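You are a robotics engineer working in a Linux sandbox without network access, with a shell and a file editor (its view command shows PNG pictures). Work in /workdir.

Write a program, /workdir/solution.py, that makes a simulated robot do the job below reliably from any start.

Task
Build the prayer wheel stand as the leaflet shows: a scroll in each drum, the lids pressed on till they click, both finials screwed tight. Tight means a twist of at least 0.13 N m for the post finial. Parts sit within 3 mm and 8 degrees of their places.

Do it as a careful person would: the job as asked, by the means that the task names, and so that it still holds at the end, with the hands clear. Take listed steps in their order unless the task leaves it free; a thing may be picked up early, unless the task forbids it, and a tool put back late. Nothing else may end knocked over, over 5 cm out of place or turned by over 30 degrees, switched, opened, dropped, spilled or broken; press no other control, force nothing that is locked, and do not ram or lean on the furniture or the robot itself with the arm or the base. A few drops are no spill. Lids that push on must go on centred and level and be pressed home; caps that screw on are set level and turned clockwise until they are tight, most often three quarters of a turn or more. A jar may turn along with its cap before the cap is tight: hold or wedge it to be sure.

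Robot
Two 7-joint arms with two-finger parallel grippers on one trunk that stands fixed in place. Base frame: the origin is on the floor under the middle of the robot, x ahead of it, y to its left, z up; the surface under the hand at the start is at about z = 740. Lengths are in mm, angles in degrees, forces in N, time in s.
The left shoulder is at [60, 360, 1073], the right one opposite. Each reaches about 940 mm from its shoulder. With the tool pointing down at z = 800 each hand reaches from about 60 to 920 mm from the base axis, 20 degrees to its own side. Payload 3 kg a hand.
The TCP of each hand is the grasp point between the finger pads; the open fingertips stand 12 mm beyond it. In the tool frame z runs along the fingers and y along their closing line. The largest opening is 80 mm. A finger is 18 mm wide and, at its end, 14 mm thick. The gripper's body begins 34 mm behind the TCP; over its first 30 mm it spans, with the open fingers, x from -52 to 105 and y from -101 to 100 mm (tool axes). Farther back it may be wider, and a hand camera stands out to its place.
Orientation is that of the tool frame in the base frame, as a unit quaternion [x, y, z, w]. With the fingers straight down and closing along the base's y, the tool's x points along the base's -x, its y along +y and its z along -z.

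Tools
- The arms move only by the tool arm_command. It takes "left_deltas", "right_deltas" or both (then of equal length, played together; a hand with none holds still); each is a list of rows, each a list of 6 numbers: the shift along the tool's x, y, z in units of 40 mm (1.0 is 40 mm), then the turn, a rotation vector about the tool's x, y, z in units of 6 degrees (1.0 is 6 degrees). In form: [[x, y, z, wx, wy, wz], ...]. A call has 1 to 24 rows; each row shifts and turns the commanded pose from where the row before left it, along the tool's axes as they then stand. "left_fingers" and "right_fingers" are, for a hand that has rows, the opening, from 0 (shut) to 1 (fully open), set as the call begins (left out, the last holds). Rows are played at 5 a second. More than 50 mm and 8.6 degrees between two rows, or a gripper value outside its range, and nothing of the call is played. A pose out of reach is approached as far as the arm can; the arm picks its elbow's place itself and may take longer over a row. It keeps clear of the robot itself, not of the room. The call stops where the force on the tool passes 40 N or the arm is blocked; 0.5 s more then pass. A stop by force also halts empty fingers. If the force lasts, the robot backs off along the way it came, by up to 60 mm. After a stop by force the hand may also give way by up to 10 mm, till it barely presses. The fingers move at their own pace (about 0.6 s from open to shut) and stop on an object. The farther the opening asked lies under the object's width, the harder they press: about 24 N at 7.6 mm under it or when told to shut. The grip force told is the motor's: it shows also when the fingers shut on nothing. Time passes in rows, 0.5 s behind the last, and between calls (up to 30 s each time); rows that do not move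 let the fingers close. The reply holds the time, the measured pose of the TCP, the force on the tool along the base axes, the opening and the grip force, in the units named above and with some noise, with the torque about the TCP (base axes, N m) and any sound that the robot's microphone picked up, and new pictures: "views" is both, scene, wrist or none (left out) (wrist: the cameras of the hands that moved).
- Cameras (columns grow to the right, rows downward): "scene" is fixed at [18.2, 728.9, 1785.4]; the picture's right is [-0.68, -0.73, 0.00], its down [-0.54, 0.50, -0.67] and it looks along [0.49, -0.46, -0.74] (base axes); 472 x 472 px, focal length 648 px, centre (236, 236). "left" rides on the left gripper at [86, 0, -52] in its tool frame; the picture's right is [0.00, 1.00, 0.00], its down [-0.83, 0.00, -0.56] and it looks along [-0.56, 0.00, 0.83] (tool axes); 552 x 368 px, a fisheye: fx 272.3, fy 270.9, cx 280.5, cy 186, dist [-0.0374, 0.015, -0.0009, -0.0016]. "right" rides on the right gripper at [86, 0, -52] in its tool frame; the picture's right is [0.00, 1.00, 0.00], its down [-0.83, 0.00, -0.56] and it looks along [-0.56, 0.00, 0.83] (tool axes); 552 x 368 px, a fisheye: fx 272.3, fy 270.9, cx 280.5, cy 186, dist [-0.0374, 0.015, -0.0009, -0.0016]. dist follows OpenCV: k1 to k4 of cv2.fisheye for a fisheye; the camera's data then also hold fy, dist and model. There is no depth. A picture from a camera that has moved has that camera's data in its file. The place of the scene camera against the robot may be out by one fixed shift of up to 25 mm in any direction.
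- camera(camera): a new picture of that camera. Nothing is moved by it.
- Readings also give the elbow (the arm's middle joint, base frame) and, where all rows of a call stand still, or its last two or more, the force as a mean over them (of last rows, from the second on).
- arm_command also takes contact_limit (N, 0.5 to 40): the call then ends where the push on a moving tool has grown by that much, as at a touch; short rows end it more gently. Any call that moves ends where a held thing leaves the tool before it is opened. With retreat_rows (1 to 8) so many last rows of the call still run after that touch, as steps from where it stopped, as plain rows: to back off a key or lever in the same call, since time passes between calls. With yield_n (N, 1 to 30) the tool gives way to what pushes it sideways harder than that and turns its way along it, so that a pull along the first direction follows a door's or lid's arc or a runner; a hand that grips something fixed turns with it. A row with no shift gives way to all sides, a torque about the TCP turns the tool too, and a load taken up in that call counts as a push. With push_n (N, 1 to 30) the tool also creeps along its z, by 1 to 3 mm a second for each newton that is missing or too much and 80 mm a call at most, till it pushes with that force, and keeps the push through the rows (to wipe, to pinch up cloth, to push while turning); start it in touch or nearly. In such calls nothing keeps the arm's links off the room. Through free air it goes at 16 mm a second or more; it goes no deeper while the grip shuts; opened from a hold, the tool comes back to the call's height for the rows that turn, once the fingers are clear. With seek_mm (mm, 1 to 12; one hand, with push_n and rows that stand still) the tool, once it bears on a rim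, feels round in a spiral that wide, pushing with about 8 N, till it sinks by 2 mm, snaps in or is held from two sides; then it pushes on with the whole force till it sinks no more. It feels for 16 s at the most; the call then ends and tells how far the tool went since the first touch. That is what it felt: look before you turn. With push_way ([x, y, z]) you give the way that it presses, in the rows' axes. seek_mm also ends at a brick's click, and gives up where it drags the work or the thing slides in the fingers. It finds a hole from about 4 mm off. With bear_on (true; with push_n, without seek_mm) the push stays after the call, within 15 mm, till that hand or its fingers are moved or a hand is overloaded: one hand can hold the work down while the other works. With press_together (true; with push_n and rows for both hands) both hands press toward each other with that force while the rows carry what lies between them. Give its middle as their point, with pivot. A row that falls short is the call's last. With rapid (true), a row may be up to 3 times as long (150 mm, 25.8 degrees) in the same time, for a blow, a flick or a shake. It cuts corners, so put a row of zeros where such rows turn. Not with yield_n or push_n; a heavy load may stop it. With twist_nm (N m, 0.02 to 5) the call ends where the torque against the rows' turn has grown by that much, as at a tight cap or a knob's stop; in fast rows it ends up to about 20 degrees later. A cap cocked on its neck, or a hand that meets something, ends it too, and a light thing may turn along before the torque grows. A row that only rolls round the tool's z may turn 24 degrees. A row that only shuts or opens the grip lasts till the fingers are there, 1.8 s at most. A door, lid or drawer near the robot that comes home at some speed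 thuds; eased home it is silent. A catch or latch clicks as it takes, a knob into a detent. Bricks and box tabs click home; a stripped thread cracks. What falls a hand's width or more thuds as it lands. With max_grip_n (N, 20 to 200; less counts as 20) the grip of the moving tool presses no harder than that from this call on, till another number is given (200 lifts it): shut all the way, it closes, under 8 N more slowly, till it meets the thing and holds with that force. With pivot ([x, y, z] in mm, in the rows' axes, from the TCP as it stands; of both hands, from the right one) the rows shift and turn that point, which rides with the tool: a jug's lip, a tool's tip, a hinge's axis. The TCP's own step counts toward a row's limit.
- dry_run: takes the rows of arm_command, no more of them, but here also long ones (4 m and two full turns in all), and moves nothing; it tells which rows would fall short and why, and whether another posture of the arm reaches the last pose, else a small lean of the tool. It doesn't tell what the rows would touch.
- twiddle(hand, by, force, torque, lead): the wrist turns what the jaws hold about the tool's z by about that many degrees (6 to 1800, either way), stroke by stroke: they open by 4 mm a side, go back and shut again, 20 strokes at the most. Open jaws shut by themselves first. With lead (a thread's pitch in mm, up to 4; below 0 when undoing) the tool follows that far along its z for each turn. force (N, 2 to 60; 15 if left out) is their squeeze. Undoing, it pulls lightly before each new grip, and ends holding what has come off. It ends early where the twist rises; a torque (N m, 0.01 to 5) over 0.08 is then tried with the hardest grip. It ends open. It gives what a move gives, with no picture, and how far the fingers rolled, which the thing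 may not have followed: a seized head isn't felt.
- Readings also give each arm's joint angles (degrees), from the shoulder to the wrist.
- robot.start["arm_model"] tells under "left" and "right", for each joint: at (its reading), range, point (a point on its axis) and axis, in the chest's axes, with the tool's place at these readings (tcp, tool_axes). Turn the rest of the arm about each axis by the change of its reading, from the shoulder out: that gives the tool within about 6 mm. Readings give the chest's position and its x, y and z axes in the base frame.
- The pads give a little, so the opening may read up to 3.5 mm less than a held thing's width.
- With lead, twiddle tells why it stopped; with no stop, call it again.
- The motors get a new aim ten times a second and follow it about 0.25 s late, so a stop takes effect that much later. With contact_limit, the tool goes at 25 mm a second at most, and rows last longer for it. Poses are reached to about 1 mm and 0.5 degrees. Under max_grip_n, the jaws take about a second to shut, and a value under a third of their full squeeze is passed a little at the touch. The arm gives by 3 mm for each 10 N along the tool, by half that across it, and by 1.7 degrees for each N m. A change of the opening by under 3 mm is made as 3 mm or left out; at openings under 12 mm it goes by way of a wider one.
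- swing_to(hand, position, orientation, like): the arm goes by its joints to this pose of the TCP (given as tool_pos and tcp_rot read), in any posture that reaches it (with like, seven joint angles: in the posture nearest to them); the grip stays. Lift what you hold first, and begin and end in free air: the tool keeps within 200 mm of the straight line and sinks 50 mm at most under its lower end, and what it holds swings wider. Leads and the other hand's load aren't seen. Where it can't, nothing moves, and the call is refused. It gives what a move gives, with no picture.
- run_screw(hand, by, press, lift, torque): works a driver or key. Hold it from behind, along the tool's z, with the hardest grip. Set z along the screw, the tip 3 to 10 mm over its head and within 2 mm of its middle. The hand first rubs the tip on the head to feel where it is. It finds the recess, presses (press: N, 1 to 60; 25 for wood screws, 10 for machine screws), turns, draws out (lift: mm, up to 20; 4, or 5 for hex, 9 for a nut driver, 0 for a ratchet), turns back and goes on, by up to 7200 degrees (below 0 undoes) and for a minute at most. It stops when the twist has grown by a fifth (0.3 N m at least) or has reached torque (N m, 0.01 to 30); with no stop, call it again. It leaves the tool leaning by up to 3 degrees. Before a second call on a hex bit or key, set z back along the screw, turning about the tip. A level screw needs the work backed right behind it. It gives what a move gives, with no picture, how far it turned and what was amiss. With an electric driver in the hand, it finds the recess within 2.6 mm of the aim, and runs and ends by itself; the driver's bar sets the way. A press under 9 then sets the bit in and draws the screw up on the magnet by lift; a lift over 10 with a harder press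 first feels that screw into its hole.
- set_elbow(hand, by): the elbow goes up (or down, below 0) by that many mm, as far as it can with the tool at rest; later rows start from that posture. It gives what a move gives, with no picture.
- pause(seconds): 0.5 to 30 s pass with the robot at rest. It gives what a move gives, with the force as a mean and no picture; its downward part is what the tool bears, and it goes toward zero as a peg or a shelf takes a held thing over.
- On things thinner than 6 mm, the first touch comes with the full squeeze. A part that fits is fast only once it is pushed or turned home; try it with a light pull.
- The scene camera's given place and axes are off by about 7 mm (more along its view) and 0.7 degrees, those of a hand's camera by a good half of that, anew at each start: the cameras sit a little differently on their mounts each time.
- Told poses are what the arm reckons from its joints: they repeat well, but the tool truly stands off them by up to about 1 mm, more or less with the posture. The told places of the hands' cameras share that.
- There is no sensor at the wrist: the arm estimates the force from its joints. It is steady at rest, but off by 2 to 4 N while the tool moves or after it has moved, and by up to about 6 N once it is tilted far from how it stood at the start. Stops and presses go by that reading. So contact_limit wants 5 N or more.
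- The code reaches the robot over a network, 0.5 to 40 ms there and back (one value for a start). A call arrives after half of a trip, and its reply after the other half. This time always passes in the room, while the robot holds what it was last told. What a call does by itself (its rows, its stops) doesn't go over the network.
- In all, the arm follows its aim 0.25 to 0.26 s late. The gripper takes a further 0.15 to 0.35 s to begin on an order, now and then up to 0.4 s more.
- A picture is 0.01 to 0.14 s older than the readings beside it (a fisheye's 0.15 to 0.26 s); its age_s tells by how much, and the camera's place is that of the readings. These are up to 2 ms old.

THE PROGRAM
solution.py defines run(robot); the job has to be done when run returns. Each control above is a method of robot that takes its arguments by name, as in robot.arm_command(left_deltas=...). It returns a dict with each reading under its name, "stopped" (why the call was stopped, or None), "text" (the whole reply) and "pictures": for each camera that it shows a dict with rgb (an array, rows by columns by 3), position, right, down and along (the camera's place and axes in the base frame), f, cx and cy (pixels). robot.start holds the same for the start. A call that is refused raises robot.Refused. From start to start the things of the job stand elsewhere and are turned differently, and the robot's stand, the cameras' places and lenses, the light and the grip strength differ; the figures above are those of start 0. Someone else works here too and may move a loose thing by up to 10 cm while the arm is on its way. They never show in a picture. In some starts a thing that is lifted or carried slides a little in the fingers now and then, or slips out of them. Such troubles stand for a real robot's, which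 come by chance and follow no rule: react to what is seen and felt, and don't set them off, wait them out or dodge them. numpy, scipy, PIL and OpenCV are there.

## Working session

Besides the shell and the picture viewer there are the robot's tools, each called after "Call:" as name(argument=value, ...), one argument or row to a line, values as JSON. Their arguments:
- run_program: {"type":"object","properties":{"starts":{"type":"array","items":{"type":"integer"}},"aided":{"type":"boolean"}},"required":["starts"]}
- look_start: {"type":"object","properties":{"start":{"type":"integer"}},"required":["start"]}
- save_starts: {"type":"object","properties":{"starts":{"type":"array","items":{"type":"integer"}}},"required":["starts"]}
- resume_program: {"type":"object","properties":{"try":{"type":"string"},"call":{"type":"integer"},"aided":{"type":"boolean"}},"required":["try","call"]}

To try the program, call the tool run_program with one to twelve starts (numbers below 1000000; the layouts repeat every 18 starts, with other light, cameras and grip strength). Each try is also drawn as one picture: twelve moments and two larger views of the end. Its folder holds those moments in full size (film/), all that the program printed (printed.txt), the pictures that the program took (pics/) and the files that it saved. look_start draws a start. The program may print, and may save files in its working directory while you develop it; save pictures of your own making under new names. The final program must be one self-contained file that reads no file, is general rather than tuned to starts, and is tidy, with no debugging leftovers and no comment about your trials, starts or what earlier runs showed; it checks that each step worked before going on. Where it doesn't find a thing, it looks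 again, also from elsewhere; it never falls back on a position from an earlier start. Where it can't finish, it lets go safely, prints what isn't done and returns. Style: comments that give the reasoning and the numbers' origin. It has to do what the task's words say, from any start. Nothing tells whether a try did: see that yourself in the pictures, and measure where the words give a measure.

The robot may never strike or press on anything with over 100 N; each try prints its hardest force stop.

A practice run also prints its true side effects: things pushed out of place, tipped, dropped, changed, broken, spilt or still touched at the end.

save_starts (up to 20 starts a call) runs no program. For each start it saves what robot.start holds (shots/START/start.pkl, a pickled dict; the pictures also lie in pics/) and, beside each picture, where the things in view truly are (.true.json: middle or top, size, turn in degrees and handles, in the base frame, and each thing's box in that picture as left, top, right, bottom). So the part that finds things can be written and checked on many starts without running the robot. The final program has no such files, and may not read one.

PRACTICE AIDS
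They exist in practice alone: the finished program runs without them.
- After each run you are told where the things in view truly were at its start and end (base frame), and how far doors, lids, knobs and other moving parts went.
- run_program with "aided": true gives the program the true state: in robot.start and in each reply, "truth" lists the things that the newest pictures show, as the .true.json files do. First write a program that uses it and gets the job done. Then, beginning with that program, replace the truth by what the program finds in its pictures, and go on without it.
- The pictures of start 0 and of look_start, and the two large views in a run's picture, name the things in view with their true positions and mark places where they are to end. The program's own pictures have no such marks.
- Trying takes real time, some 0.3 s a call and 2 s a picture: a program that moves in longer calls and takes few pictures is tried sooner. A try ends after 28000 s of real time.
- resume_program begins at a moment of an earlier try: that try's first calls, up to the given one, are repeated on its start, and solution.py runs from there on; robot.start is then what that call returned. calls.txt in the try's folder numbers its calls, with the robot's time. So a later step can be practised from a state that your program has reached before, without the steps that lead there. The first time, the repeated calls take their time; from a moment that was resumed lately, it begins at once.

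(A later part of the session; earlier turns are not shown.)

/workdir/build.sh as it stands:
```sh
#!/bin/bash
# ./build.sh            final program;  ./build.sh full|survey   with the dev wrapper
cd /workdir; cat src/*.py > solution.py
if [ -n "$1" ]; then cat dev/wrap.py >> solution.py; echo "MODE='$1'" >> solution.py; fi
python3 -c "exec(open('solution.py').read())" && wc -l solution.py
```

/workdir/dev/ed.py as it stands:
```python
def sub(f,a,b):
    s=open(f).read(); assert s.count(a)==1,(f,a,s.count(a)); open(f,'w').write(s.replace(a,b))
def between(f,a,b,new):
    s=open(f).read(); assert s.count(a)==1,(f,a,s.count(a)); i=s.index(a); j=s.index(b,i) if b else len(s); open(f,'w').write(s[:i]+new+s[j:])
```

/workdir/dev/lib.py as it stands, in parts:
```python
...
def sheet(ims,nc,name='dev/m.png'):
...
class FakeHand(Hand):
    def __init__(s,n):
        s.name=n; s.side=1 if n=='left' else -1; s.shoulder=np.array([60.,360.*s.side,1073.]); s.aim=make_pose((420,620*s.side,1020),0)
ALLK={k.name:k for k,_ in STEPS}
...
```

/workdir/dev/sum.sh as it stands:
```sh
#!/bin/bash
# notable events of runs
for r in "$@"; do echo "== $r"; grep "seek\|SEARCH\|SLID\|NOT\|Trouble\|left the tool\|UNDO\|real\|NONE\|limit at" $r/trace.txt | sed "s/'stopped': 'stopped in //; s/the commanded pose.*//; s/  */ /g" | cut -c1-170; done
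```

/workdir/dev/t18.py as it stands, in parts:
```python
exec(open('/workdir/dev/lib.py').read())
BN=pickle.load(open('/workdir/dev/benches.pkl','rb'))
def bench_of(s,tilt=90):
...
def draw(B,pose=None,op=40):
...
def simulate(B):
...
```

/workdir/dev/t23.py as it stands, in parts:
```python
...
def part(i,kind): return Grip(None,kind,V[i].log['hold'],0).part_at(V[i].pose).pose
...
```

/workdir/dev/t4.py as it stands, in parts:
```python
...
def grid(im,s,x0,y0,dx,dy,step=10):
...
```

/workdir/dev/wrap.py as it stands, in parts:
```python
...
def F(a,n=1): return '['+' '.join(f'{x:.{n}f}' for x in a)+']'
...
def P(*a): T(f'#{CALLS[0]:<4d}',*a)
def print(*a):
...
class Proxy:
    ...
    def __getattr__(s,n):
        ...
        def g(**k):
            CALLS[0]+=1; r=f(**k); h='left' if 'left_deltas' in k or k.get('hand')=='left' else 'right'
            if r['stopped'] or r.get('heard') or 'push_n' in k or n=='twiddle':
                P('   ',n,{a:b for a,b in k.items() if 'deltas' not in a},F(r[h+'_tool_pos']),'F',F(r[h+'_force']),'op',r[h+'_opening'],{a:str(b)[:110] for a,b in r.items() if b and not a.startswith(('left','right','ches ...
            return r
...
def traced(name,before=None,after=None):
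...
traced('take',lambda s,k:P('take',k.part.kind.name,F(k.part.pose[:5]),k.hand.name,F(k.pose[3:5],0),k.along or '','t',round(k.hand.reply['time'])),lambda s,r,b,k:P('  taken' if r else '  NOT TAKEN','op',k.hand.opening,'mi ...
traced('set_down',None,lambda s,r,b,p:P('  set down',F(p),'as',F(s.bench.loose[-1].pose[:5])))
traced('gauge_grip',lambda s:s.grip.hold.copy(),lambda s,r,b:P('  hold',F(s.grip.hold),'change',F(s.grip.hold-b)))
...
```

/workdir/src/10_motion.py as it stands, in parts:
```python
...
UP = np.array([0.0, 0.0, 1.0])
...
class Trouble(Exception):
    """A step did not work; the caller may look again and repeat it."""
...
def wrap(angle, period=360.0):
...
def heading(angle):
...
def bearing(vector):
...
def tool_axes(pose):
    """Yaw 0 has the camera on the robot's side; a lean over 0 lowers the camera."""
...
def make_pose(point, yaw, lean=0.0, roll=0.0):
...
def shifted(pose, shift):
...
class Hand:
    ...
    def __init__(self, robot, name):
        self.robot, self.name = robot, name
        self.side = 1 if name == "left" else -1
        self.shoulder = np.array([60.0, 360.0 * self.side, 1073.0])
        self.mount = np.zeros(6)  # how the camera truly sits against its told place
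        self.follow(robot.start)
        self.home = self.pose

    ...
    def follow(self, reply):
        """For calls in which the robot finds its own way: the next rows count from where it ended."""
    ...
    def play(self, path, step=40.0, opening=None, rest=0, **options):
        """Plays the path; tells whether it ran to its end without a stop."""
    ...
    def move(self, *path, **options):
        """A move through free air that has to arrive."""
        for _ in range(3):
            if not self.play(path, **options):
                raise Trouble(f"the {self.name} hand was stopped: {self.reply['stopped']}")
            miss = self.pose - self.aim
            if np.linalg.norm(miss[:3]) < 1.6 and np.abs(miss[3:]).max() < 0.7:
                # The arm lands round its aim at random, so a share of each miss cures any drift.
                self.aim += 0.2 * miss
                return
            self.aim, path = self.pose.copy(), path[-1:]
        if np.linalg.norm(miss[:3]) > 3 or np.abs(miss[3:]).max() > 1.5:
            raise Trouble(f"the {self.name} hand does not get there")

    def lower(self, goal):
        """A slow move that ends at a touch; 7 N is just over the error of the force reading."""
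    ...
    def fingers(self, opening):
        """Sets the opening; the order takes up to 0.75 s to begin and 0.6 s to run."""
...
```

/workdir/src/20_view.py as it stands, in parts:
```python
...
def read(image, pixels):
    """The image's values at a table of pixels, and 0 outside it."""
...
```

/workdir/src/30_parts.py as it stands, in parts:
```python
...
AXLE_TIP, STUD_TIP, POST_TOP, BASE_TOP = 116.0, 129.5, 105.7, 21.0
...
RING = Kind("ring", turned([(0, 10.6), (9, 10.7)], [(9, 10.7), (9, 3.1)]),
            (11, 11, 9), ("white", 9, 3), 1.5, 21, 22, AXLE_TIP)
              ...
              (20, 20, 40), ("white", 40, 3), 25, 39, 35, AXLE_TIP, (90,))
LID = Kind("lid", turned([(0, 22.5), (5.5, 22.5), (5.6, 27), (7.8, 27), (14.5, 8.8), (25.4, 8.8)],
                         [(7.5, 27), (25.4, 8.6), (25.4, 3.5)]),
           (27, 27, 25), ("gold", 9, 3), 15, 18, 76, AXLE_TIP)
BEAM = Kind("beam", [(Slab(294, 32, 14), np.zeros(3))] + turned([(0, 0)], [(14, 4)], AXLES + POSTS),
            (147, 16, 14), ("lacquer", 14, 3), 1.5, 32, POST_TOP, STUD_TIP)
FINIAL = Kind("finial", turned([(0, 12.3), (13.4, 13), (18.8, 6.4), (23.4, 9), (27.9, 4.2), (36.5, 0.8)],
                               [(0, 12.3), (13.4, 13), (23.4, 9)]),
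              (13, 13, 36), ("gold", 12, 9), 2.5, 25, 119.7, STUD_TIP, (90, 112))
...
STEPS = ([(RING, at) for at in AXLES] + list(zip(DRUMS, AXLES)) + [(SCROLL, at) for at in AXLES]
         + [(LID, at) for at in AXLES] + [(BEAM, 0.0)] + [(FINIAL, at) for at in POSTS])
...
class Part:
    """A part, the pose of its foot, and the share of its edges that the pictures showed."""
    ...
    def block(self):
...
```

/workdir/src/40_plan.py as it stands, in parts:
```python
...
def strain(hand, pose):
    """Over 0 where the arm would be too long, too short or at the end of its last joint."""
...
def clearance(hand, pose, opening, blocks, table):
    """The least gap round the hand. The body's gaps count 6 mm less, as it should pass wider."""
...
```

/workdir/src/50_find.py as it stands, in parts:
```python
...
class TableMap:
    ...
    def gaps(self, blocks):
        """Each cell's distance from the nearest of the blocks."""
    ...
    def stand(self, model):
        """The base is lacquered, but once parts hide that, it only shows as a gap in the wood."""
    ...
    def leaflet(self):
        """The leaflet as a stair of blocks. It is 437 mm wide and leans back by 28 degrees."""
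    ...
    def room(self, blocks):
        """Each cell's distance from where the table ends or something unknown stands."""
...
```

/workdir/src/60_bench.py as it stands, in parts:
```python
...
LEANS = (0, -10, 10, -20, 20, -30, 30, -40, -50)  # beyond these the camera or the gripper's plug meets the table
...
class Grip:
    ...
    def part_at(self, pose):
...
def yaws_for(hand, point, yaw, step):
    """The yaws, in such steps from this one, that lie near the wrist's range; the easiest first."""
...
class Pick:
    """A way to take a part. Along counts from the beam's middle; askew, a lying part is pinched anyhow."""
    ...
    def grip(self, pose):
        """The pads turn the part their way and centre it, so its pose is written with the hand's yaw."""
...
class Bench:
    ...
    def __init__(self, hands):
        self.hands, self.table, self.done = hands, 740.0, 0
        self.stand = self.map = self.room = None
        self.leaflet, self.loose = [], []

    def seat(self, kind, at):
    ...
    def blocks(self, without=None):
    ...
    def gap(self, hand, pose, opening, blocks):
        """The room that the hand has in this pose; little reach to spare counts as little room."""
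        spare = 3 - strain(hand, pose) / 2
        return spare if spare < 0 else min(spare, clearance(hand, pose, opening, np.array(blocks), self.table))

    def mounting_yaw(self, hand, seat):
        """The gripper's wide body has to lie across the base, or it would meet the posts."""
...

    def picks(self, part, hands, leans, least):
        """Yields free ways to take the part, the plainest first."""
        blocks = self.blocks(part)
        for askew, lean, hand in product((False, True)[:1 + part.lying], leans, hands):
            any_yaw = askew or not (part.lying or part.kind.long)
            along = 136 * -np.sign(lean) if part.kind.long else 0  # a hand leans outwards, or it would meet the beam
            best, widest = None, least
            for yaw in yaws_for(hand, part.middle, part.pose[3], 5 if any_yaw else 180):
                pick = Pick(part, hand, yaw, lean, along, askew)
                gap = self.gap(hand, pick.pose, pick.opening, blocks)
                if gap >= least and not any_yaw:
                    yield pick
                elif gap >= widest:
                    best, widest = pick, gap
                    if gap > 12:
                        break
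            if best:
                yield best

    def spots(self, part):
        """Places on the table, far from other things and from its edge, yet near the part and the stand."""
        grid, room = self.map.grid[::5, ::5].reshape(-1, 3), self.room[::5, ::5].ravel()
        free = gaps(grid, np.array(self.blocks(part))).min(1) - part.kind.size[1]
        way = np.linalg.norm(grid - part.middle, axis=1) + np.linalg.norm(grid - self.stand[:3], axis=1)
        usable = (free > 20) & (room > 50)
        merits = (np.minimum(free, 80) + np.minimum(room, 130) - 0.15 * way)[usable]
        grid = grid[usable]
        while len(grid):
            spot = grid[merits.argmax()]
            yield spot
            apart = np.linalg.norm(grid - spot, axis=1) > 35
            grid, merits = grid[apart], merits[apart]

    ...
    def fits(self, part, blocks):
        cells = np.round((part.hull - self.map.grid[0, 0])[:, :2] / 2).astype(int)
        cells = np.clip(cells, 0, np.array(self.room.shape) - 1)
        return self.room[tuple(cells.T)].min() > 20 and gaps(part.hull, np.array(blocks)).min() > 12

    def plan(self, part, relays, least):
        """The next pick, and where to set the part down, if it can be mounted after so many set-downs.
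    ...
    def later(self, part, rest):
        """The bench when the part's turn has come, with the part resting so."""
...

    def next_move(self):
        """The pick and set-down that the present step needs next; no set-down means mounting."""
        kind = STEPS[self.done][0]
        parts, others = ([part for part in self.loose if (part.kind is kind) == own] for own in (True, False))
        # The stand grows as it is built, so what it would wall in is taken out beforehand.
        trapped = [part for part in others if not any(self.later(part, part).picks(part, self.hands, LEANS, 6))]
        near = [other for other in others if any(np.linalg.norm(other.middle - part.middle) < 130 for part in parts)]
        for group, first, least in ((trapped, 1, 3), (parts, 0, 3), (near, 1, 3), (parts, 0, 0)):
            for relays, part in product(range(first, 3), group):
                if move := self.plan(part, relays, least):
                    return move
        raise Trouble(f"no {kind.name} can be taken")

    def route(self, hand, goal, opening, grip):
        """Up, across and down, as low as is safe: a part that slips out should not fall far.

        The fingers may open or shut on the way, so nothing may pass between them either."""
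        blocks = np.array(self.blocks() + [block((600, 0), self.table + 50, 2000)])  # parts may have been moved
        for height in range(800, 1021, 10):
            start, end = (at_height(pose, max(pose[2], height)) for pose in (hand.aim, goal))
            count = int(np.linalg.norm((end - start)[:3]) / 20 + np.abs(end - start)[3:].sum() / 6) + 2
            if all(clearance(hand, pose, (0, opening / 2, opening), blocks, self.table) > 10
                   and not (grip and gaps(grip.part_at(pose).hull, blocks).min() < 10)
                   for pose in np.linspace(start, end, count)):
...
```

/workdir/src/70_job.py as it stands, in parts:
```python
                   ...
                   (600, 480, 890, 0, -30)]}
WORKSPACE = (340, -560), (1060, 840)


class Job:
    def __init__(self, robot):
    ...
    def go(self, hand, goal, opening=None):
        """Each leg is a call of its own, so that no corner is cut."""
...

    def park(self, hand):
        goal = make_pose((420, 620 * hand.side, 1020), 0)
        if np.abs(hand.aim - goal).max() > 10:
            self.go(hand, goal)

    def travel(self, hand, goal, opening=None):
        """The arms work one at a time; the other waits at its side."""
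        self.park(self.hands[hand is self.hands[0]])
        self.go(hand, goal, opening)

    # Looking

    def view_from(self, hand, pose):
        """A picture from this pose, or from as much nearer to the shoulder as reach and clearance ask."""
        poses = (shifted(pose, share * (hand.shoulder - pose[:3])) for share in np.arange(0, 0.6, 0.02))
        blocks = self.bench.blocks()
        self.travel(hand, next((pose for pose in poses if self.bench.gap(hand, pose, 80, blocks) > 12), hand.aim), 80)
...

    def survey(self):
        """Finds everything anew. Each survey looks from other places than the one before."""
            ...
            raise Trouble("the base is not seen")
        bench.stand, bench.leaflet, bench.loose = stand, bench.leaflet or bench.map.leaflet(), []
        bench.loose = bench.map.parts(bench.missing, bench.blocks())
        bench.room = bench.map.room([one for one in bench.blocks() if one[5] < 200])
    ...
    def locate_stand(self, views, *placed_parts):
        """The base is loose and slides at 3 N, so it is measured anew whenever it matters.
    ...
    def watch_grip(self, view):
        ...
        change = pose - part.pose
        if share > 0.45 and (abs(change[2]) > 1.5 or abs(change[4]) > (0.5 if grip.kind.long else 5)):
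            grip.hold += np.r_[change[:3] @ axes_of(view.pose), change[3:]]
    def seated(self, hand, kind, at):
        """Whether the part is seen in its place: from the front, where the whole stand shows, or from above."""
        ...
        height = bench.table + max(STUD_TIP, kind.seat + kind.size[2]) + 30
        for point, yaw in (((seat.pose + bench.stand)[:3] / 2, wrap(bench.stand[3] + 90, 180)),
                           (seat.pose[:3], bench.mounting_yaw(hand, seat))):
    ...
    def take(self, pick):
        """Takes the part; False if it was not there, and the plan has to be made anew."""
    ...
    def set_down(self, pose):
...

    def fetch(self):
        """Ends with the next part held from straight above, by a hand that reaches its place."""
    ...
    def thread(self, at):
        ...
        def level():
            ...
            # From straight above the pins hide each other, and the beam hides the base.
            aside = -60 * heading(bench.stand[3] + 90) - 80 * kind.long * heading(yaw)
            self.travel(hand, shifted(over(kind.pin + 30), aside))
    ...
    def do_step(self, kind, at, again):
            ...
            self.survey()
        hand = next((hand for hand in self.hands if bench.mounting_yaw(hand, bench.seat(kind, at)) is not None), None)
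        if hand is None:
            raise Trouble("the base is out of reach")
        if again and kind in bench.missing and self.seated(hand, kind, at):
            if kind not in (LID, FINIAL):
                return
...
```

```bash
cd /workdir && python3 - <<'E'
exec(open('dev/ed.py').read())
sub('src/30_parts.py','''(14.5, 8.8), (25.4, 8.8)],
                         [(7.5, 27), (25.4, 8.6), (25.4, 3.5)]),''','''(14.5, 8.8), (24, 8.8), (25.4, 7.4)],
                         [(7.5, 27), (25.4, 7.4), (25.4, 3.3)]),''')
f='src/10_motion.py'
sub(f,'''        self.follow(robot.start)
''','''        self.out_of_reach = []  # poses that the arm fell short of
        self.follow(robot.start)
''')
sub(f,'''            raise Trouble(f"the {self.name} hand does not get there")''','''            self.out_of_reach.append(path[-1])
            raise Trouble(f"the {self.name} hand does not get there")''')
f='src/60_bench.py'
sub(f,'''        self.leaflet, self.loose = [], []
''','''        self.leaflet, self.loose, self.reserved = [], [], []

    @property
    def front(self):
        """The way across the base towards the robot."""
        return -heading(wrap(self.stand[3] + 90, 180))
''')
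sub(f,'''        spare = 3 - strain(hand, pose) / 2
''','''        spare = 3 - strain(hand, pose) / 2
        if any((np.abs(pose - failed) < [40, 40, 150, 30, 5, 5]).all() for failed in hand.out_of_reach):
            spare = min(spare, 2)
''')
sub(f,'''        free = gaps(grid, np.array(self.blocks(part))).min(1) - part.kind.size[1]''','''        free = gaps(grid, np.array(self.blocks(part) + self.reserved)).min(1) - part.kind.size[1]''')
sub(f,'''gaps(part.hull, np.array(blocks)).min() > 12''','''gaps(part.hull, np.array(blocks + self.reserved)).min() > 12''')
between(f,'''    def next_move(self):''','''    def route(''','''    def walls_in(self, part, shift):
        """Whether the stand alone, shifted so, keeps the hands from the part."""
        bench = copy(self)
        bench.stand, bench.loose = shifted(self.stand, shift), []
        return not any(bench.picks(part, self.hands, LEANS, 3))

    def first_move(self, parts, fewest, least):
        """The first move of the plan with the fewest set-downs, for any of these parts."""
        return next(filter(None, (self.plan(part, relays, least) for relays in range(fewest, 3) for part in parts)), None)

    def next_move(self):
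        """The pick and set-down that the present step needs next; no set-down means mounting."""
        kind = STEPS[self.done][0]
        parts, others = ([part for part in self.loose if (part.kind is kind) == own] for own in (True, False))
        # The stand grows as it is built, so what it would wall in is taken out beforehand.
        trapped = [part for part in others if not any(self.later(part, part).picks(part, self.hands, LEANS, 6))]
        near = [other for other in others if any(np.linalg.norm(other.middle - part.middle) < 130 for part in parts)]
        for choice in (trapped, 1, 3), (parts, 0, 3), (near, 1, 3), (parts, 0, 0):
            if move := self.first_move(*choice):
                return move
        raise Trouble(f"no {kind.name} can be taken")

''')
f='src/70_job.py'
sub(f,'''WORKSPACE = (340, -560), (1060, 840)
''','''WORKSPACE = (340, -560), (1060, 840)
# A hand waits here, out of the other's way, with these joint angles; they keep the elbow over the arm.
PARK, PARK_JOINTS = (600, 600, 980), [-24, 15, 0, 117, 0, 48, -24]
''')
between(f,'''    def park(self, hand):''','''    # Looking''','''    def park(self, hand):
        goal = make_pose(np.multiply(PARK, (1, hand.side, 1)), 0)
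        if np.abs(hand.aim - goal).max() > 10:
            self.go(hand, goal)
        if abs(hand.joints[2]) > 25:
            hand.follow(self.robot.swing_to(hand=hand.name, position=goal[:3].tolist(), like=PARK_JOINTS,
                                            orientation=Rotation.from_matrix(tool_axes(goal)).as_quat().tolist()))

    def travel(self, hand, goal, opening=None):
        """The arms work one at a time. An upper arm that has twisted round loses reach, so it is set right first."""
        self.park(self.hands[hand is self.hands[0]])
        if abs(hand.joints[2]) > 60 and not self.grip:
            self.park(hand)
        self.go(hand, goal, opening)

''')
sub(f,"(0.5 if grip.kind.long else 5)","(0.5 if grip.kind.long else 4)")
sub(f,"wrap(bench.stand[3] + 90, 180)),","bearing(-bench.front)),")
sub(f,"aside = -60 * heading(bench.stand[3] + 90) - 80","aside = 60 * bench.front - 80")
sub(f,'''    def fetch(self):''','''    def shift_base(self, shift):
        """Clears the base's new place, and carries it there by its middle axle, on which it hangs level."""
        bench = self.bench
        bench.reserved = [block(bench.stand[:3] + shift, bench.table + BASE_TOP, 0, (150, 45), bench.stand[3])]
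        for _ in range(12):
            in_the_way = [part for part in bench.loose if gaps(part.hull, np.array(bench.reserved)).min() < 8]
            if not (move := bench.first_move(in_the_way, 1, 3)):
                break
            if self.take(move[0]):
                self.set_down(move[1])
        bench.reserved = []
        if in_the_way:
            return
        hand, yaw = bench.mounter(RING, 0.0)
        self.locate_stand([self.view_from(hand, make_pose(bench.stand[:3] + (STUD_TIP + 30) * UP, bearing(-bench.front)))])
        hold = make_pose(bench.stand[:3] + AXLE_TIP * UP, yaw)
        self.travel(hand, shifted(hold, 30 * UP), 24)
        hand.lower(hold)
        hand.fingers(0)
        hand.play([shifted(hold, 7 * UP), shifted(hold, 7 * UP + shift), shifted(hold, shift)], step=4, contact_limit=15)
        hand.fingers(24)
        bench.stand = shifted(bench.stand, (hand.pose - hold)[:3] * [1, 1, 0])
        self.survey()

    def fetch(self):''')
sub(f,'''        hand = next((hand for hand in self.hands if bench.mounting_yaw(hand, bench.seat(kind, at)) is not None), None)
        if hand is None:
            raise Trouble("the base is out of reach")
        if again and kind in bench.missing and self.seated(hand, kind, at):
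''','''        # A part far behind the base can't be reached over it; 70 mm lets a leaning hand in between.
        shift = 70 * bench.front
        if bench.done == 0 and any(bench.walls_in(part, 0 * shift) > bench.walls_in(part, shift) for part in bench.loose):
            self.shift_base(shift)
        hand, _ = bench.mounter(kind, at)
        if again and kind in bench.missing and self.seated(hand, kind, at):
''')
sub('src/60_bench.py','''    def picks(self, part, hands, leans, least):''','''    def mounter(self, kind, at):
        """A hand that reaches this place, and its yaw there."""
        for hand in self.hands:
            if (yaw := self.mounting_yaw(hand, self.seat(kind, at))) is not None:
                return hand, yaw
        raise Trouble("the base is out of reach")

    def picks(self, part, hands, leans, least):''')
sub('dev/lib.py',"s.aim=make_pose((420,620*s.side,1020),0)","s.aim=make_pose((600,600*s.side,980),0); s.out_of_reach=[]")
E
cat > dev/t32.py <<'E'
exec(open('/workdir/dev/t18.py').read().split("if __name__")[0])
for s in range(18):
  for tilt in (90,112):
    B=bench_of(s,tilt); shift=70*B.front; t=time.time()
    w=[(p.kind.name,p.pose[:2].round(),B.walls_in(p,shift)) for p in B.loose if B.walls_in(p,0*shift)]
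    if w: print(s,tilt,w,round(time.time()-t,1))
    if any(not x[2] for x in w):
        B.reserved=[block(B.stand[:3]+shift,B.table+BASE_TOP,0,(150,45),B.stand[3])]
        for _ in range(5):
            way=[p for p in B.loose if gaps(p.hull,np.array(B.reserved)).min()<8]; t=time.time()
            m=B.first_move(way,1,3); print('  way',[p.kind.name for p in way],m and (m[0].hand.name,m[0].lean,m[1].round()),round(time.time()-t,1))
            if not m: break
            pick,pose=m; B.loose.remove(pick.part); p=pick.grip(pick.pose).part_at(pose); B.loose.append(Part(p.kind,make_pose((*p.pose[:2],740.3),p.pose[3])))
        B.reserved=[]; B.stand=shifted(B.stand,shift); sheet([draw(B)],1)
        o,t,tt=simulate(B); print(s,f'{t:.1f}s/{tt:.0f}s',' '.join(x for x in o if x[4:] not in('L','R')))
E
python3 dev/t32.py
```

```text
7 90 [('finial', array([850.,  21.]), True)] 0.7
7 112 [('finial', array([850.,  21.]), True)] 0.7
```

```bash
cd /workdir && cat > dev/t35.py <<'E'
exec(open('/workdir/dev/t18.py').read().split("if __name__")[0])
for tilt in (90,112):
  B=bench_of(7,tilt)
  f=[p for p in B.loose if p.kind is FINIAL and p.pose[0]>800][0]
  st=B.stand.copy(); B.loose=[]
  for d in (60,70,80,90,100,120):
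    row=[]
    for a in (90,135,180,225):
        B.stand=shifted(st,d*heading(a)); ps=list(B.picks(f,B.hands,LEANS,0))
        g=[(round(B.gap(p.hand,p.pose,p.opening,B.blocks()),1),p.hand.name[0],p.lean,round(p.yaw),p.askew) for p in ps]
        row.append(max(g) if g else None)
    print(tilt,d,row)
E
python3 dev/t35.py | sed 's/np.float64//g'
```

```text
90 60 [None, ((4.1), 'r', -50, 204, True), None, None]
90 70 [None, ((5.1), 'r', -50, 199, True), None, None]
90 80 [None, ((5.2), 'r', -50, 194, True), None, None]
90 90 [((0.1), 'r', -40, 179, True), ((5.2), 'r', -50, 194, True), None, None]
90 100 [((4.4), 'l', -40, -186, True), ((5.2), 'r', -50, 194, True), None, None]
90 120 [((5.5), 'l', -40, -196, True), ((5.2), 'r', -50, 194, True), ((2.5), 'r', -40, 214, True), None]
112 60 [None, ((4.0), 'r', -50, 204, True), None, None]
112 70 [None, ((4.9), 'r', -50, 199, True), None, None]
112 80 [None, ((5.0), 'r', -50, 194, True), None, None]
112 90 [None, ((5.0), 'r', -50, 194, True), None, None]
112 100 [((4.5), 'l', -40, -186, True), ((5.0), 'r', -50, 194, True), None, None]
112 120 [((5.8), 'l', -40, -196, True), ((5.0), 'r', -50, 194, True), ((1.7), 'r', -40, 214, True), None]
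```

```bash
cd /workdir && python3 - <<'E'
exec(open('dev/ed.py').read())
f='src/60_bench.py'
between(f,'''    def fits(self, part, blocks):''','''    def plan(''','''    def room_at(self, points):
        cells = np.round((points - self.map.grid[0, 0])[:, :2] / 2).astype(int)
        return self.room[tuple(np.clip(cells, 0, np.array(self.room.shape) - 1).T)].min()

    def fits(self, part, blocks):
        return self.room_at(part.hull) > 20 and gaps(part.hull, np.array(blocks + self.reserved)).min() > 12

''')
between(f,'''    def walls_in(self, part, shift):''','''    def first_move(''','''    def freeing_shift(self):
        """If the base alone keeps the hands from a part behind it: a shift of the base that lets one through."""
        def walled_in(part, shift):
            bench = copy(self)
            bench.stand, bench.loose = shifted(self.stand, shift), []
            return not any(bench.picks(part, self.hands, LEANS, 3))

        shifts = [far * heading(bearing(self.front) + angle) for far in (70, 110) for angle in (0, -45, 45, -90, 90)]
        return next((shift for part in self.loose if walled_in(part, 0) for shift in shifts
                     if self.room_at(self.seat(BEAM, 0).hull + shift) > 50 and not walled_in(part, shift)), None)

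''')
f='src/70_job.py'
between(f,'''        # A part far behind the base can't''','''        hand, _ = bench.mounter''','''        if bench.done == 0 and (shift := bench.freeing_shift()) is not None:
            self.shift_base(shift)
''')
E
cat > dev/t32.py <<'E'
exec(open('/workdir/dev/t18.py').read().split("if __name__")[0])
for s in range(18):
  for tilt in (90,112):
    B=bench_of(s,tilt); t=time.time(); shift=B.freeing_shift()
    if shift is not None:
        print(s,tilt,shift,round(time.time()-t,1))
        B.reserved=[block(B.stand[:3]+shift,B.table+BASE_TOP,0,(150,45),B.stand[3])]
        for _ in range(5):
            way=[p for p in B.loose if gaps(p.hull,np.array(B.reserved)).min()<8]; t=time.time()
            m=B.first_move(way,1,3); print('  way',[p.kind.name for p in way],m and (m[0].hand.name,m[0].lean,m[1].round()),round(time.time()-t,1))
            if not m: break
            pick,pose=m; B.loose.remove(pick.part); p=pick.grip(pick.pose).part_at(pose); B.loose.append(Part(p.kind,make_pose((*p.pose[:2],740.3),p.pose[3])))
        B.reserved=[]; B.stand=shifted(B.stand,shift); sheet([draw(B)],1)
        o,t,tt=simulate(B); print(s,f'{t:.1f}s/{tt:.0f}s',' '.join(x for x in o if x[4:] not in('L','R')))
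E
python3 dev/t32.py
```

```text
7 90 [-49.5   49.49   0.  ] 0.7
  way ['beam', 'red drum'] ('left', 0, array([760., 370., 785., -30.,   0.,   0.])) 0.1
  way ['beam'] None 0.1
7 1.0s/11s rin:{fin}R-40~70[4]>(820,-40)L rin:R>(650,-90)L rin:R-20>(810,-290)R blu:L-10>(690,570)L scr:L-10>(780,400)L bea:L-10>(680,400)L fin:R+30>(650,-100)L fin:R+20>(720,-100)R
7 112 [-49.5   49.49   0.  ] 0.7
  way ['beam', 'red drum'] ('left', 0, array([760., 370., 785., -30.,   0.,   0.])) 0.1
  way ['beam'] None 0.1
7 1.3s/11s rin:{fin}R-40~70[4]>(730,-60)L rin:R>(650,-90)L rin:R-20>(810,-290)R blu:L-10>(690,570)L scr:L-10>(780,400)L bea:L-10>(680,400)L fin:R+30>(640,-100)L fin:R+30>(730,-100)R
```

```bash
cd /workdir && cat > dev/t35.py <<'E'
exec(open('/workdir/dev/t18.py').read().split("if __name__")[0])
B=bench_of(7); shift=B.freeing_shift(); B.reserved=[block(B.stand[:3]+shift,B.table+BASE_TOP,0,(150,45),B.stand[3])]
beam=[p for p in B.loose if p.kind is BEAM][0]
for h in B.hands:
  for lean in LEANS:
    along = 136 * -np.sign(lean)
    for yaw in yaws_for(h,beam.middle,beam.pose[3],180):
        p=Pick(beam,h,yaw,lean,along); print(h.name,lean,round(yaw),p.pose[:2].round(),round(strain(h,p.pose),1),round(clearance(h,p.pose,p.opening,np.array(B.blocks(beam)),B.table),1))
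E
python3 dev/t35.py | sed 's/np.float64//g'
```

```text
left 0 -83 [644.  98.] -131.1 -2.1
left 0 97 [644.  98.] 21.1 -2.1
left -10 -83 [660. -38.] -39.7 -6.0
left -10 97 [627. 233.] 9.5 3.1
left 10 -83 [627. 233.] -119.5 -6.0
left 10 97 [660. -38.] 30.4 -6.0
left -20 -83 [660. -38.] -14.0 -6.0
left -20 97 [627. 234.] 9.4 -3.1
left 20 -83 [627. 234.] -119.4 -6.0
left 20 97 [660. -38.] 30.4 -6.0
left -30 -83 [660. -39.] 13.5 -6.0
left -30 97 [627. 234.] 9.4 -6.0
left 30 -83 [627. 234.] -119.4 -6.0
left 30 97 [660. -39.] 30.5 -6.0
left -40 -83 [660. -39.] 41.7 -6.0
left -40 97 [627. 235.] 9.3 -6.0
left -50 -83 [660. -40.] 69.9 -4.7
left -50 97 [627. 235.] 9.3 -6.0
right 0 97 [644.  98.] -40.7 -2.1
right 0 -83 [644.  98.] 21.2 -2.1
right -10 97 [627. 233.] 59.8 3.1
right -10 -83 [660. -38.] 11.4 -6.0
right 10 97 [660. -38.] -111.2 -6.0
right 10 -83 [627. 233.] 59.8 -6.0
right -20 97 [627. 234.] 84.9 -3.1
right -20 -83 [660. -38.] 11.3 -6.0
right 20 97 [660. -38.] -118.9 -6.0
right 20 -83 [627. 234.] 84.9 -6.0
right -30 97 [627. 234.] 111.6 -6.0
right -30 -83 [660. -39.] 11.3 -6.0
right 30 97 [660. -39.] -121.3 -6.0
right 30 -83 [627. 234.] 111.6 -6.0
right -40 97 [627. 235.] 138.9 -6.0
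right -40 -83 [660. -39.] 11.3 -6.0
right -50 97 [627. 235.] 166.0 -6.0
right -50 -83 [660. -40.] 11.2 -4.7
```

```bash
cd /workdir && python3 - <<'E'
exec(open('dev/ed.py').read())
f='src/60_bench.py'
between(f,'''    def freeing_shift(self):''','''    def first_move(''','''    def reserve(self, shift):
        """Keeps the way free for such a shift of the base, and tells which parts are in it."""
        self.reserved = [block(self.stand[:3] + share * shift, self.table + BASE_TOP, 0, (150, 45), self.stand[3])
                         for share in (0.25, 0.5, 0.75, 1)]
        return [part for part in self.loose if gaps(part.hull, np.array(self.reserved)).min() < 8]

    def freeing_shift(self):
        """If the base alone keeps the hands from a part behind it: a shift of the base that lets one through."""
        def walled_in(part, shift):
            bench = copy(self)
            bench.stand, bench.loose = shifted(self.stand, shift), []
            return not any(bench.picks(part, self.hands, LEANS, 3))

        def possible(shift):
            bench = copy(self)
            return (self.room_at(self.seat(BEAM, 0).hull + shift) > 50
                    and all(bench.first_move([part], 1, 3) for part in bench.reserve(shift)))

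        shifts = [far * heading(bearing(self.front) + angle) for far in (70, 110) for angle in (0, -45, 45, -90, 90)]
        return next((shift for part in self.loose if walled_in(part, 0) for shift in shifts
                     if not walled_in(part, shift) and possible(shift)), None)

''')
f='src/70_job.py'
between(f,'''        bench.reserved = [block(''','''        hand, yaw = bench.mounter(RING''','''        for _ in range(12):
            if not (move := bench.first_move(bench.reserve(shift), 1, 3)):
                break
            if self.take(move[0]):
                self.set_down(move[1])
        if bench.reserve(shift):
            raise Trouble("there is no room to shift the base")
        bench.reserved = []
''')
E
cat > dev/t32.py <<'E'
exec(open('/workdir/dev/t18.py').read().split("if __name__")[0])
for s in (7,):
  for tilt in (90,112):
    B=bench_of(s,tilt); print(' '.join(simulate(bench_of(s,tilt))[0])); t=time.time(); shift=B.freeing_shift()
    if shift is not None:
        print(s,tilt,shift,round(time.time()-t,1))
        for _ in range(5):
            way=B.reserve(shift); t=time.time()
            m=B.first_move(way,1,3); print('  way',[p.kind.name for p in way],m and (m[0].hand.name,m[0].lean,m[1].round()),round(time.time()-t,1))
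            if not m: break
            pick,pose=m; B.loose.remove(pick.part); p=pick.grip(pick.pose).part_at(pose); B.loose.append(Part(p.kind,make_pose((*p.pose[:2],740.3),p.pose[3])))
        B.reserved=[]; B.stand=shifted(B.stand,shift); sheet([draw(B)],1)
        o,t,tt=simulate(B); print(s,f'{t:.1f}s/{tt:.0f}s',' '.join(x for x in o if x[4:] not in('L','R')))
E
python3 dev/t32.py
```

```text
rin:L rin:R>(690,-80)L rin:R-20>(650,-90)L blu:L-10>(790,380)L red:L gre:L scr:L scr:L scr:L-10>(770,350)L lid:L lid:L lid:R>(640,-130)L bea:L+10[3]>(650,-130)L fin:R+30>(640,-120)L fin:FAIL[array([850.,  21.])]
7 90 [ -0.01 110.     0.  ] 2.0
  way ['red drum'] ('left', 0, array([650., 380., 785., -30.,   0.,   0.])) 0.0
  way [] None 0.0
7 2.9s/26s rin:{scr}L-10>(690,560)L rin:R>(710,-20)L rin:R-20>(710,-20)L blu:L-10>(780,410)L scr:{fin}L-40~75[5]>(690,450)L lid:R>(740,0)L bea:L-10>(680,-40)L fin:R+30>(680,-50)L fin:L+30>(680,450)L
rin:L rin:R>(690,-80)L rin:R-20>(650,-90)L blu:L-10>(790,380)L red:L gre:L scr:L scr:L scr:L-10>(770,350)L lid:L lid:L lid:R>(640,-130)L bea:L+10[3]>(650,-130)L fin:R+30>(640,-120)L fin:FAIL[array([850.,  21.])]
7 112 [ -0.01 110.     0.  ] 2.1
  way ['red drum'] ('left', 0, array([650., 380., 785., -30.,   0.,   0.])) 0.0
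  way [] None 0.0
7 2.8s/26s rin:{scr}L-10>(690,560)L rin:R>(710,-20)L rin:R-20>(710,-20)L blu:L-10>(780,410)L scr:{fin}L-40~75[5]>(690,450)L lid:R>(740,0)L bea:L-10>(680,-40)L fin:R+30>(680,-50)L fin:L+30>(680,450)L
```

```bash
cd /workdir && python3 - <<'E'
exec(open('dev/ed.py').read())
f='src/70_job.py'
sub(f,'''        bench.reserved = []
''','')
sub(f,'''        bench.stand, bench.leaflet, bench.loose = stand, bench.leaflet or bench.map.leaflet(), []
''','''        bench.stand, bench.loose, bench.reserved = stand, [], []
        bench.leaflet = bench.leaflet or bench.map.leaflet()
''')
sub('dev/wrap.py',"traced('set_down'","traced('shift_base',lambda s,d:P('SHIFT BASE',F(d)))\ntraced('set_down'")
sub('dev/wrap.py',"or n=='twiddle':","or n in('twiddle','swing_to'):")
E
sed -i 's/SEARCH\\|SLID/SEARCH\\|SHIFT\\|swing_to\\|SLID/' dev/sum.sh; ./build.sh full
```

```text
1473 solution.py
```

Call:
run_program(
  starts=[25,18,19,22,24,26],
  aided=true,
)

```text
start 25: the program ran to its end; ended at 1412 s after 574 calls; force stops 0; side effects: none; picture: runs/025_start25/film.png
truly, at the start (base frame, mm): shell bearing ring middle [568.0, 145.0, 744.0], turned 24.0 degrees; blue prayer drum middle [852.0, 343.0, 765.0], turned 128.0 degrees; mantra scroll middle [706.0, 441.0, 760.0], turned 19.0 degrees; shell bearing ring middle [811.0, -200.0, 744.0], turned 91.0 degrees; red prayer drum middle [703.0, 309.0, 765.0], turned -92.0 degrees; mantra scroll middle [793.0, 485.0, 760.0], turned -125.0 degrees; shell bearing ring middle [863.0, -208.0, 744.0], turned 47.0 degrees; green prayer drum middle [583.0, 324.0, 765.0], turned 46.0 degrees; mantra scroll middle [839.0, 255.0, 760.0], turned 85.0 degrees; top beam middle [643.0, 97.0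, 747.0], turned 97.0 degrees; drum lid middle [580.0, -217.0, 753.0], turned -155.0 degrees; drum lid middle [569.0, -121.0, 753.0], turned 130.0 degrees; drum lid middle [744.0, -183.0, 753.0], turned -16.0 degrees; post finial middle [851.0, 3.0, 753.0], turned -73.0 degrees; post finial middle [607.0, -328.0, 753.0], turned -149.0 degrees; wheel stand base middle [750.0, 100.0, 805.0], turned -90.0 degrees
truly, at the end (base frame, mm): blue prayer drum middle [751.0, 282.0, 796.0], turned -89.0 degrees; red prayer drum middle [752.0, 210.0, 796.0], turned -136.0 degrees; green prayer drum middle [752.0, 137.0, 796.0], turned 2.0 degrees; top beam middle [751.0, 210.0, 853.0], turned 90.0 degrees; drum lid middle [752.0, 210.0, 829.0], turned -21.0 degrees; drum lid middle [751.0, 282.0, 829.0], turned 120.0 degrees; drum lid middle [752.0, 137.0, 829.0], turned -157.0 degrees; post finial middle [752.0, 84.0, 878.0], turned -22.0 degrees; post finial middle [751.0, 334.0, 878.0], turned 159.0 degrees; wheel stand base middle [751.0, 209.0, 805.0], turned -90.0 degrees
#574 The stand is built.

start 18: the program ran to its end; ended at 1050 s after 412 calls; force stops 0; side effects: none; picture: runs/025_start18/film.png
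truly, at the start (base frame, mm): shell bearing ring middle [627.0, -77.0, 744.0], turned 99.0 degrees; blue prayer drum middle [709.0, 390.0, 765.0], turned 55.0 degrees; mantra scroll middle [545.0, 516.0, 760.0], turned 3.0 degrees; shell bearing ring middle [710.0, -243.0, 744.0], turned 15.0 degrees; red prayer drum middle [598.0, 441.0, 765.0], turned 6.0 degrees; mantra scroll middle [511.0, 401.0, 760.0], turned -148.0 degrees; shell bearing ring middle [624.0, -29.0, 744.0], turned -44.0 degrees; green prayer drum middle [697.0, 509.0, 765.0], turned 130.0 degrees; mantra scroll middle [818.0, 416.0, 760.0], turned 158.0 degrees; top beam middle [597.0, 211.0, 747.0], turned -98.0 degrees; drum lid middle [802.0, 124.0, 753.0], turned 165.0 degrees; drum lid middle [635.0, -243.0, 753.0], turned 95.0 degrees; drum lid middle [625.0, -162.0, 753.0], turned 113.0 degrees; post finial middle [520.0, 211.0, 753.0], turned -18.0 degrees; post finial middle [703.0, -91.0, 753.0], turned 137.0 degrees; wheel stand base middle [700.0, 150.0, 805.0], turned -90.0 degrees
truly, at the end (base frame, mm): blue prayer drum middle [699.0, 222.0, 796.0], turned 0.0 degrees; red prayer drum middle [699.0, 149.0, 796.0], turned -52.0 degrees; green prayer drum middle [701.0, 78.0, 796.0], turned 66.0 degrees; top beam middle [699.0, 150.0, 853.0], turned 91.0 degrees; drum lid middle [699.0, 149.0, 829.0], turned -83.0 degrees; drum lid middle [701.0, 78.0, 829.0], turned 135.0 degrees; drum lid middle [699.0, 222.0, 829.0], turned -110.0 degrees; post finial middle [697.0, 275.0, 878.0], turned 136.0 degrees; post finial middle [702.0, 25.0, 878.0], turned 134.0 degrees; wheel stand base middle [699.0, 150.0, 805.0], turned -89.0 degrees; leaflet middle [994.0, 229.0, 873.0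], turned -82.0 degrees
#412 The stand is built.

start 19: the program ran to its end; ended at 1154 s after 467 calls; force stops 0; side effects: none; picture: runs/025_start19/film.png
truly, at the start (base frame, mm): shell bearing ring middle [781.0, 359.0, 744.0], turned -9.0 degrees; blue prayer drum middle [551.0, 554.0, 765.0], turned 93.0 degrees; mantra scroll middle [837.0, 485.0, 760.0], turned 58.0 degrees; shell bearing ring middle [805.0, 135.0, 744.0], turned 143.0 degrees; red prayer drum middle [707.0, 620.0, 765.0], turned 154.0 degrees; mantra scroll middle [541.0, 462.0, 760.0], turned 25.0 degrees; shell bearing ring middle [752.0, -76.0, 744.0], turned -15.0 degrees; green prayer drum middle [702.0, 507.0, 765.0], turned 49.0 degrees; mantra scroll middle [881.0, 577.0, 760.0], turned 56.0 degrees; top beam middle [600.0, 223.0, 747.0], turned -88.0 degrees; drum lid middle [678.0, 11.0, 753.0], turned 10.0 degrees; drum lid middle [799.0, 17.0, 753.0], turned 171.0 degrees; drum lid middle [641.0, -168.0, 753.0], turned 64.0 degrees; post finial middle [548.0, -20.0, 753.0], turned 25.0 degrees; post finial middle [753.0, -186.0, 753.0], turned -80.0 degrees
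truly, at the end (base frame, mm): blue prayer drum middle [701.0, 325.0, 796.0], turned 25.0 degrees; red prayer drum middle [701.0, 253.0, 796.0], turned 87.0 degrees; green prayer drum middle [702.0, 181.0, 796.0], turned -15.0 degrees; top beam middle [702.0, 253.0, 853.0], turned -89.0 degrees; drum lid middle [701.0, 325.0, 829.0], turned -12.0 degrees; drum lid middle [702.0, 181.0, 829.0], turned -121.0 degrees; drum lid middle [701.0, 253.0, 829.0], turned 57.0 degrees; post finial middle [700.0, 378.0, 878.0], turned -118.0 degrees; post finial middle [703.0, 128.0, 878.0], turned -86.0 degrees
#467 The stand is built.

start 22: the program ran to its end; ended at 1125 s after 444 calls; force stops 0; side effects: none; picture: runs/025_start22/film.png
truly, at the start (base frame, mm): shell bearing ring middle [831.0, 225.0, 744.0], turned 177.0 degrees; blue prayer drum middle [676.0, 499.0, 765.0], turned -171.0 degrees; mantra scroll middle [604.0, 604.0, 760.0], turned -132.0 degrees; shell bearing ring middle [840.0, -25.0, 744.0], turned 112.0 degrees; red prayer drum middle [799.0, 532.0, 765.0], turned -129.0 degrees; mantra scroll middle [762.0, 634.0, 760.0], turned 56.0 degrees; shell bearing ring middle [828.0, -126.0, 744.0], turned -93.0 degrees; green prayer drum middle [559.0, 373.0, 765.0], turned 96.0 degrees; mantra scroll middle [826.0, 434.0, 760.0], turned -177.0 degrees; top beam middle [634.0, 218.0, 747.0], turned -92.0 degrees; drum lid middle [550.0, 204.0, 753.0], turned -175.0 degrees; drum lid middle [699.0, -39.0, 753.0], turned -73.0 degrees; drum lid middle [652.0, -152.0, 753.0], turned 124.0 degrees; post finial middle [557.0, 62.0, 753.0], turned -70.0 degrees; post finial middle [790.0, -187.0, 753.0], turned -33.0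 degrees; wheel stand base middle [750.0, 200.0, 805.0], turned -90.0 degrees
truly, at the end (base frame, mm): blue prayer drum middle [749.0, 271.0, 796.0], turned 125.0 degrees; red prayer drum middle [750.0, 200.0, 796.0], turned 156.0 degrees; green prayer drum middle [750.0, 127.0, 796.0], turned 45.0 degrees; top beam middle [749.0, 200.0, 853.0], turned 90.0 degrees; drum lid middle [749.0, 271.0, 829.0], turned 158.0 degrees; drum lid middle [750.0, 127.0, 829.0], turned -93.0 degrees; drum lid middle [750.0, 200.0, 829.0], turned -111.0 degrees; post finial middle [748.0, 325.0, 878.0], turned 131.0 degrees; post finial middle [750.0, 75.0, 878.0], turned 148.0 degrees; wheel stand base middle [749.0, 200.0, 805.0], turned -90.0 degrees
#444 The stand is built.

start 24: the program ran to its end; ended at 1178 s after 496 calls; force stops 0; side effects: none; picture: runs/025_start24/film.png
truly, at the start (base frame, mm): shell bearing ring middle [514.0, -128.0, 744.0], turned -84.0 degrees; blue prayer drum middle [686.0, 534.0, 765.0], turned 80.0 degrees; mantra scroll middle [726.0, 374.0, 760.0], turned 137.0 degrees; shell bearing ring middle [487.0, -214.0, 744.0], turned 57.0 degrees; red prayer drum middle [619.0, 373.0, 765.0], turned -165.0 degrees; mantra scroll middle [447.0, 322.0, 760.0], turned 140.0 degrees; shell bearing ring middle [572.0, 144.0, 744.0], turned -119.0 degrees; green prayer drum middle [756.0, 270.0, 765.0], turned -87.0 degrees; mantra scroll middle [541.0, 454.0, 760.0], turned 179.0 degrees; top beam middle [513.0, 180.0, 747.0], turned -92.0 degrees; drum lid middle [854.0, -228.0, 753.0], turned -148.0 degrees; drum lid middle [760.0, 45.0, 753.0], turned -145.0 degrees; drum lid middle [732.0, -55.0, 753.0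], turned 137.0 degrees; post finial middle [598.0, -265.0, 753.0], turned 65.0 degrees; post finial middle [526.0, -39.0, 753.0], turned -112.0 degrees; wheel stand base middle [650.0, 150.0, 805.0], turned -90.0 degrees
truly, at the end (base frame, mm): blue prayer drum middle [649.0, 223.0, 796.0], turned 17.0 degrees; red prayer drum middle [651.0, 152.0, 796.0], turned 142.0 degrees; green prayer drum middle [653.0, 80.0, 796.0], turned -46.0 degrees; top beam middle [650.0, 152.0, 853.0], turned -89.0 degrees; drum lid middle [653.0, 80.0, 829.0], turned -129.0 degrees; drum lid middle [649.0, 223.0, 829.0], turned 97.0 degrees; drum lid middle [651.0, 152.0, 829.0], turned -154.0 degrees; post finial middle [648.0, 276.0, 878.0], turned -139.0 degrees; post finial middle [653.0, 26.0, 878.0], turned 130.0 degrees; wheel stand base middle [650.0, 151.0, 805.0], turned -89.0 degrees
#312 Trouble with the lid: the lid does not go over its pin.
#496 The stand is built.

start 26: the program ran to its end; ended at 1211 s after 490 calls; force stops 0; side effects: none; picture: runs/025_start26/film.png
truly, at the start (base frame, mm): shell bearing ring middle [738.0, -61.0, 744.0], turned -19.0 degrees; blue prayer drum middle [603.0, 316.0, 765.0], turned -93.0 degrees; mantra scroll middle [825.0, 224.0, 760.0], turned 48.0 degrees; shell bearing ring middle [720.0, -13.0, 744.0], turned -43.0 degrees; red prayer drum middle [592.0, 672.0, 765.0], turned 91.0 degrees; mantra scroll middle [738.0, 516.0, 760.0], turned 150.0 degrees; shell bearing ring middle [668.0, 0.0, 744.0], turned 129.0 degrees; green prayer drum middle [585.0, 520.0, 765.0], turned -18.0 degrees; mantra scroll middle [907.0, 594.0, 760.0], turned 9.0 degrees; top beam middle [510.0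, 262.0, 747.0], turned -87.0 degrees; drum lid middle [600.0, 178.0, 753.0], turned -174.0 degrees; drum lid middle [558.0, -80.0, 753.0], turned 94.0 degrees; drum lid middle [720.0, -195.0, 753.0], turned -145.0 degrees; post finial middle [788.0, -23.0, 753.0], turned -83.0 degrees; post finial middle [687.0, -101.0, 753.0], turned -63.0 degrees; wheel stand base middle [700.0, 200.0, 805.0], turned -90.0 degrees
truly, at the end (base frame, mm): blue prayer drum middle [703.0, 268.0, 796.0], turned -140.0 degrees; red prayer drum middle [703.0, 195.0, 796.0], turned 16.0 degrees; green prayer drum middle [704.0, 123.0, 796.0], turned -27.0 degrees; top beam middle [702.0, 196.0, 853.0], turned -90.0 degrees; drum lid middle [703.0, 195.0, 829.0], turned 112.0 degrees; drum lid middle [703.0, 268.0, 829.0], turned 69.0 degrees; drum lid middle [704.0, 123.0, 829.0], turned -20.0 degrees; post finial middle [702.0, 321.0, 878.0], turned 131.0 degrees; post finial middle [703.0, 71.0, 878.0], turned -81.0 degrees; wheel stand base middle [702.0, 196.0, 805.0], turned -90.0 degrees
#210 Trouble with the scroll: the left hand was stopped: stopped in row 6 (left hand): the held thing left the tool; the commanded pose is now the measured
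#490 The stand is built.
```

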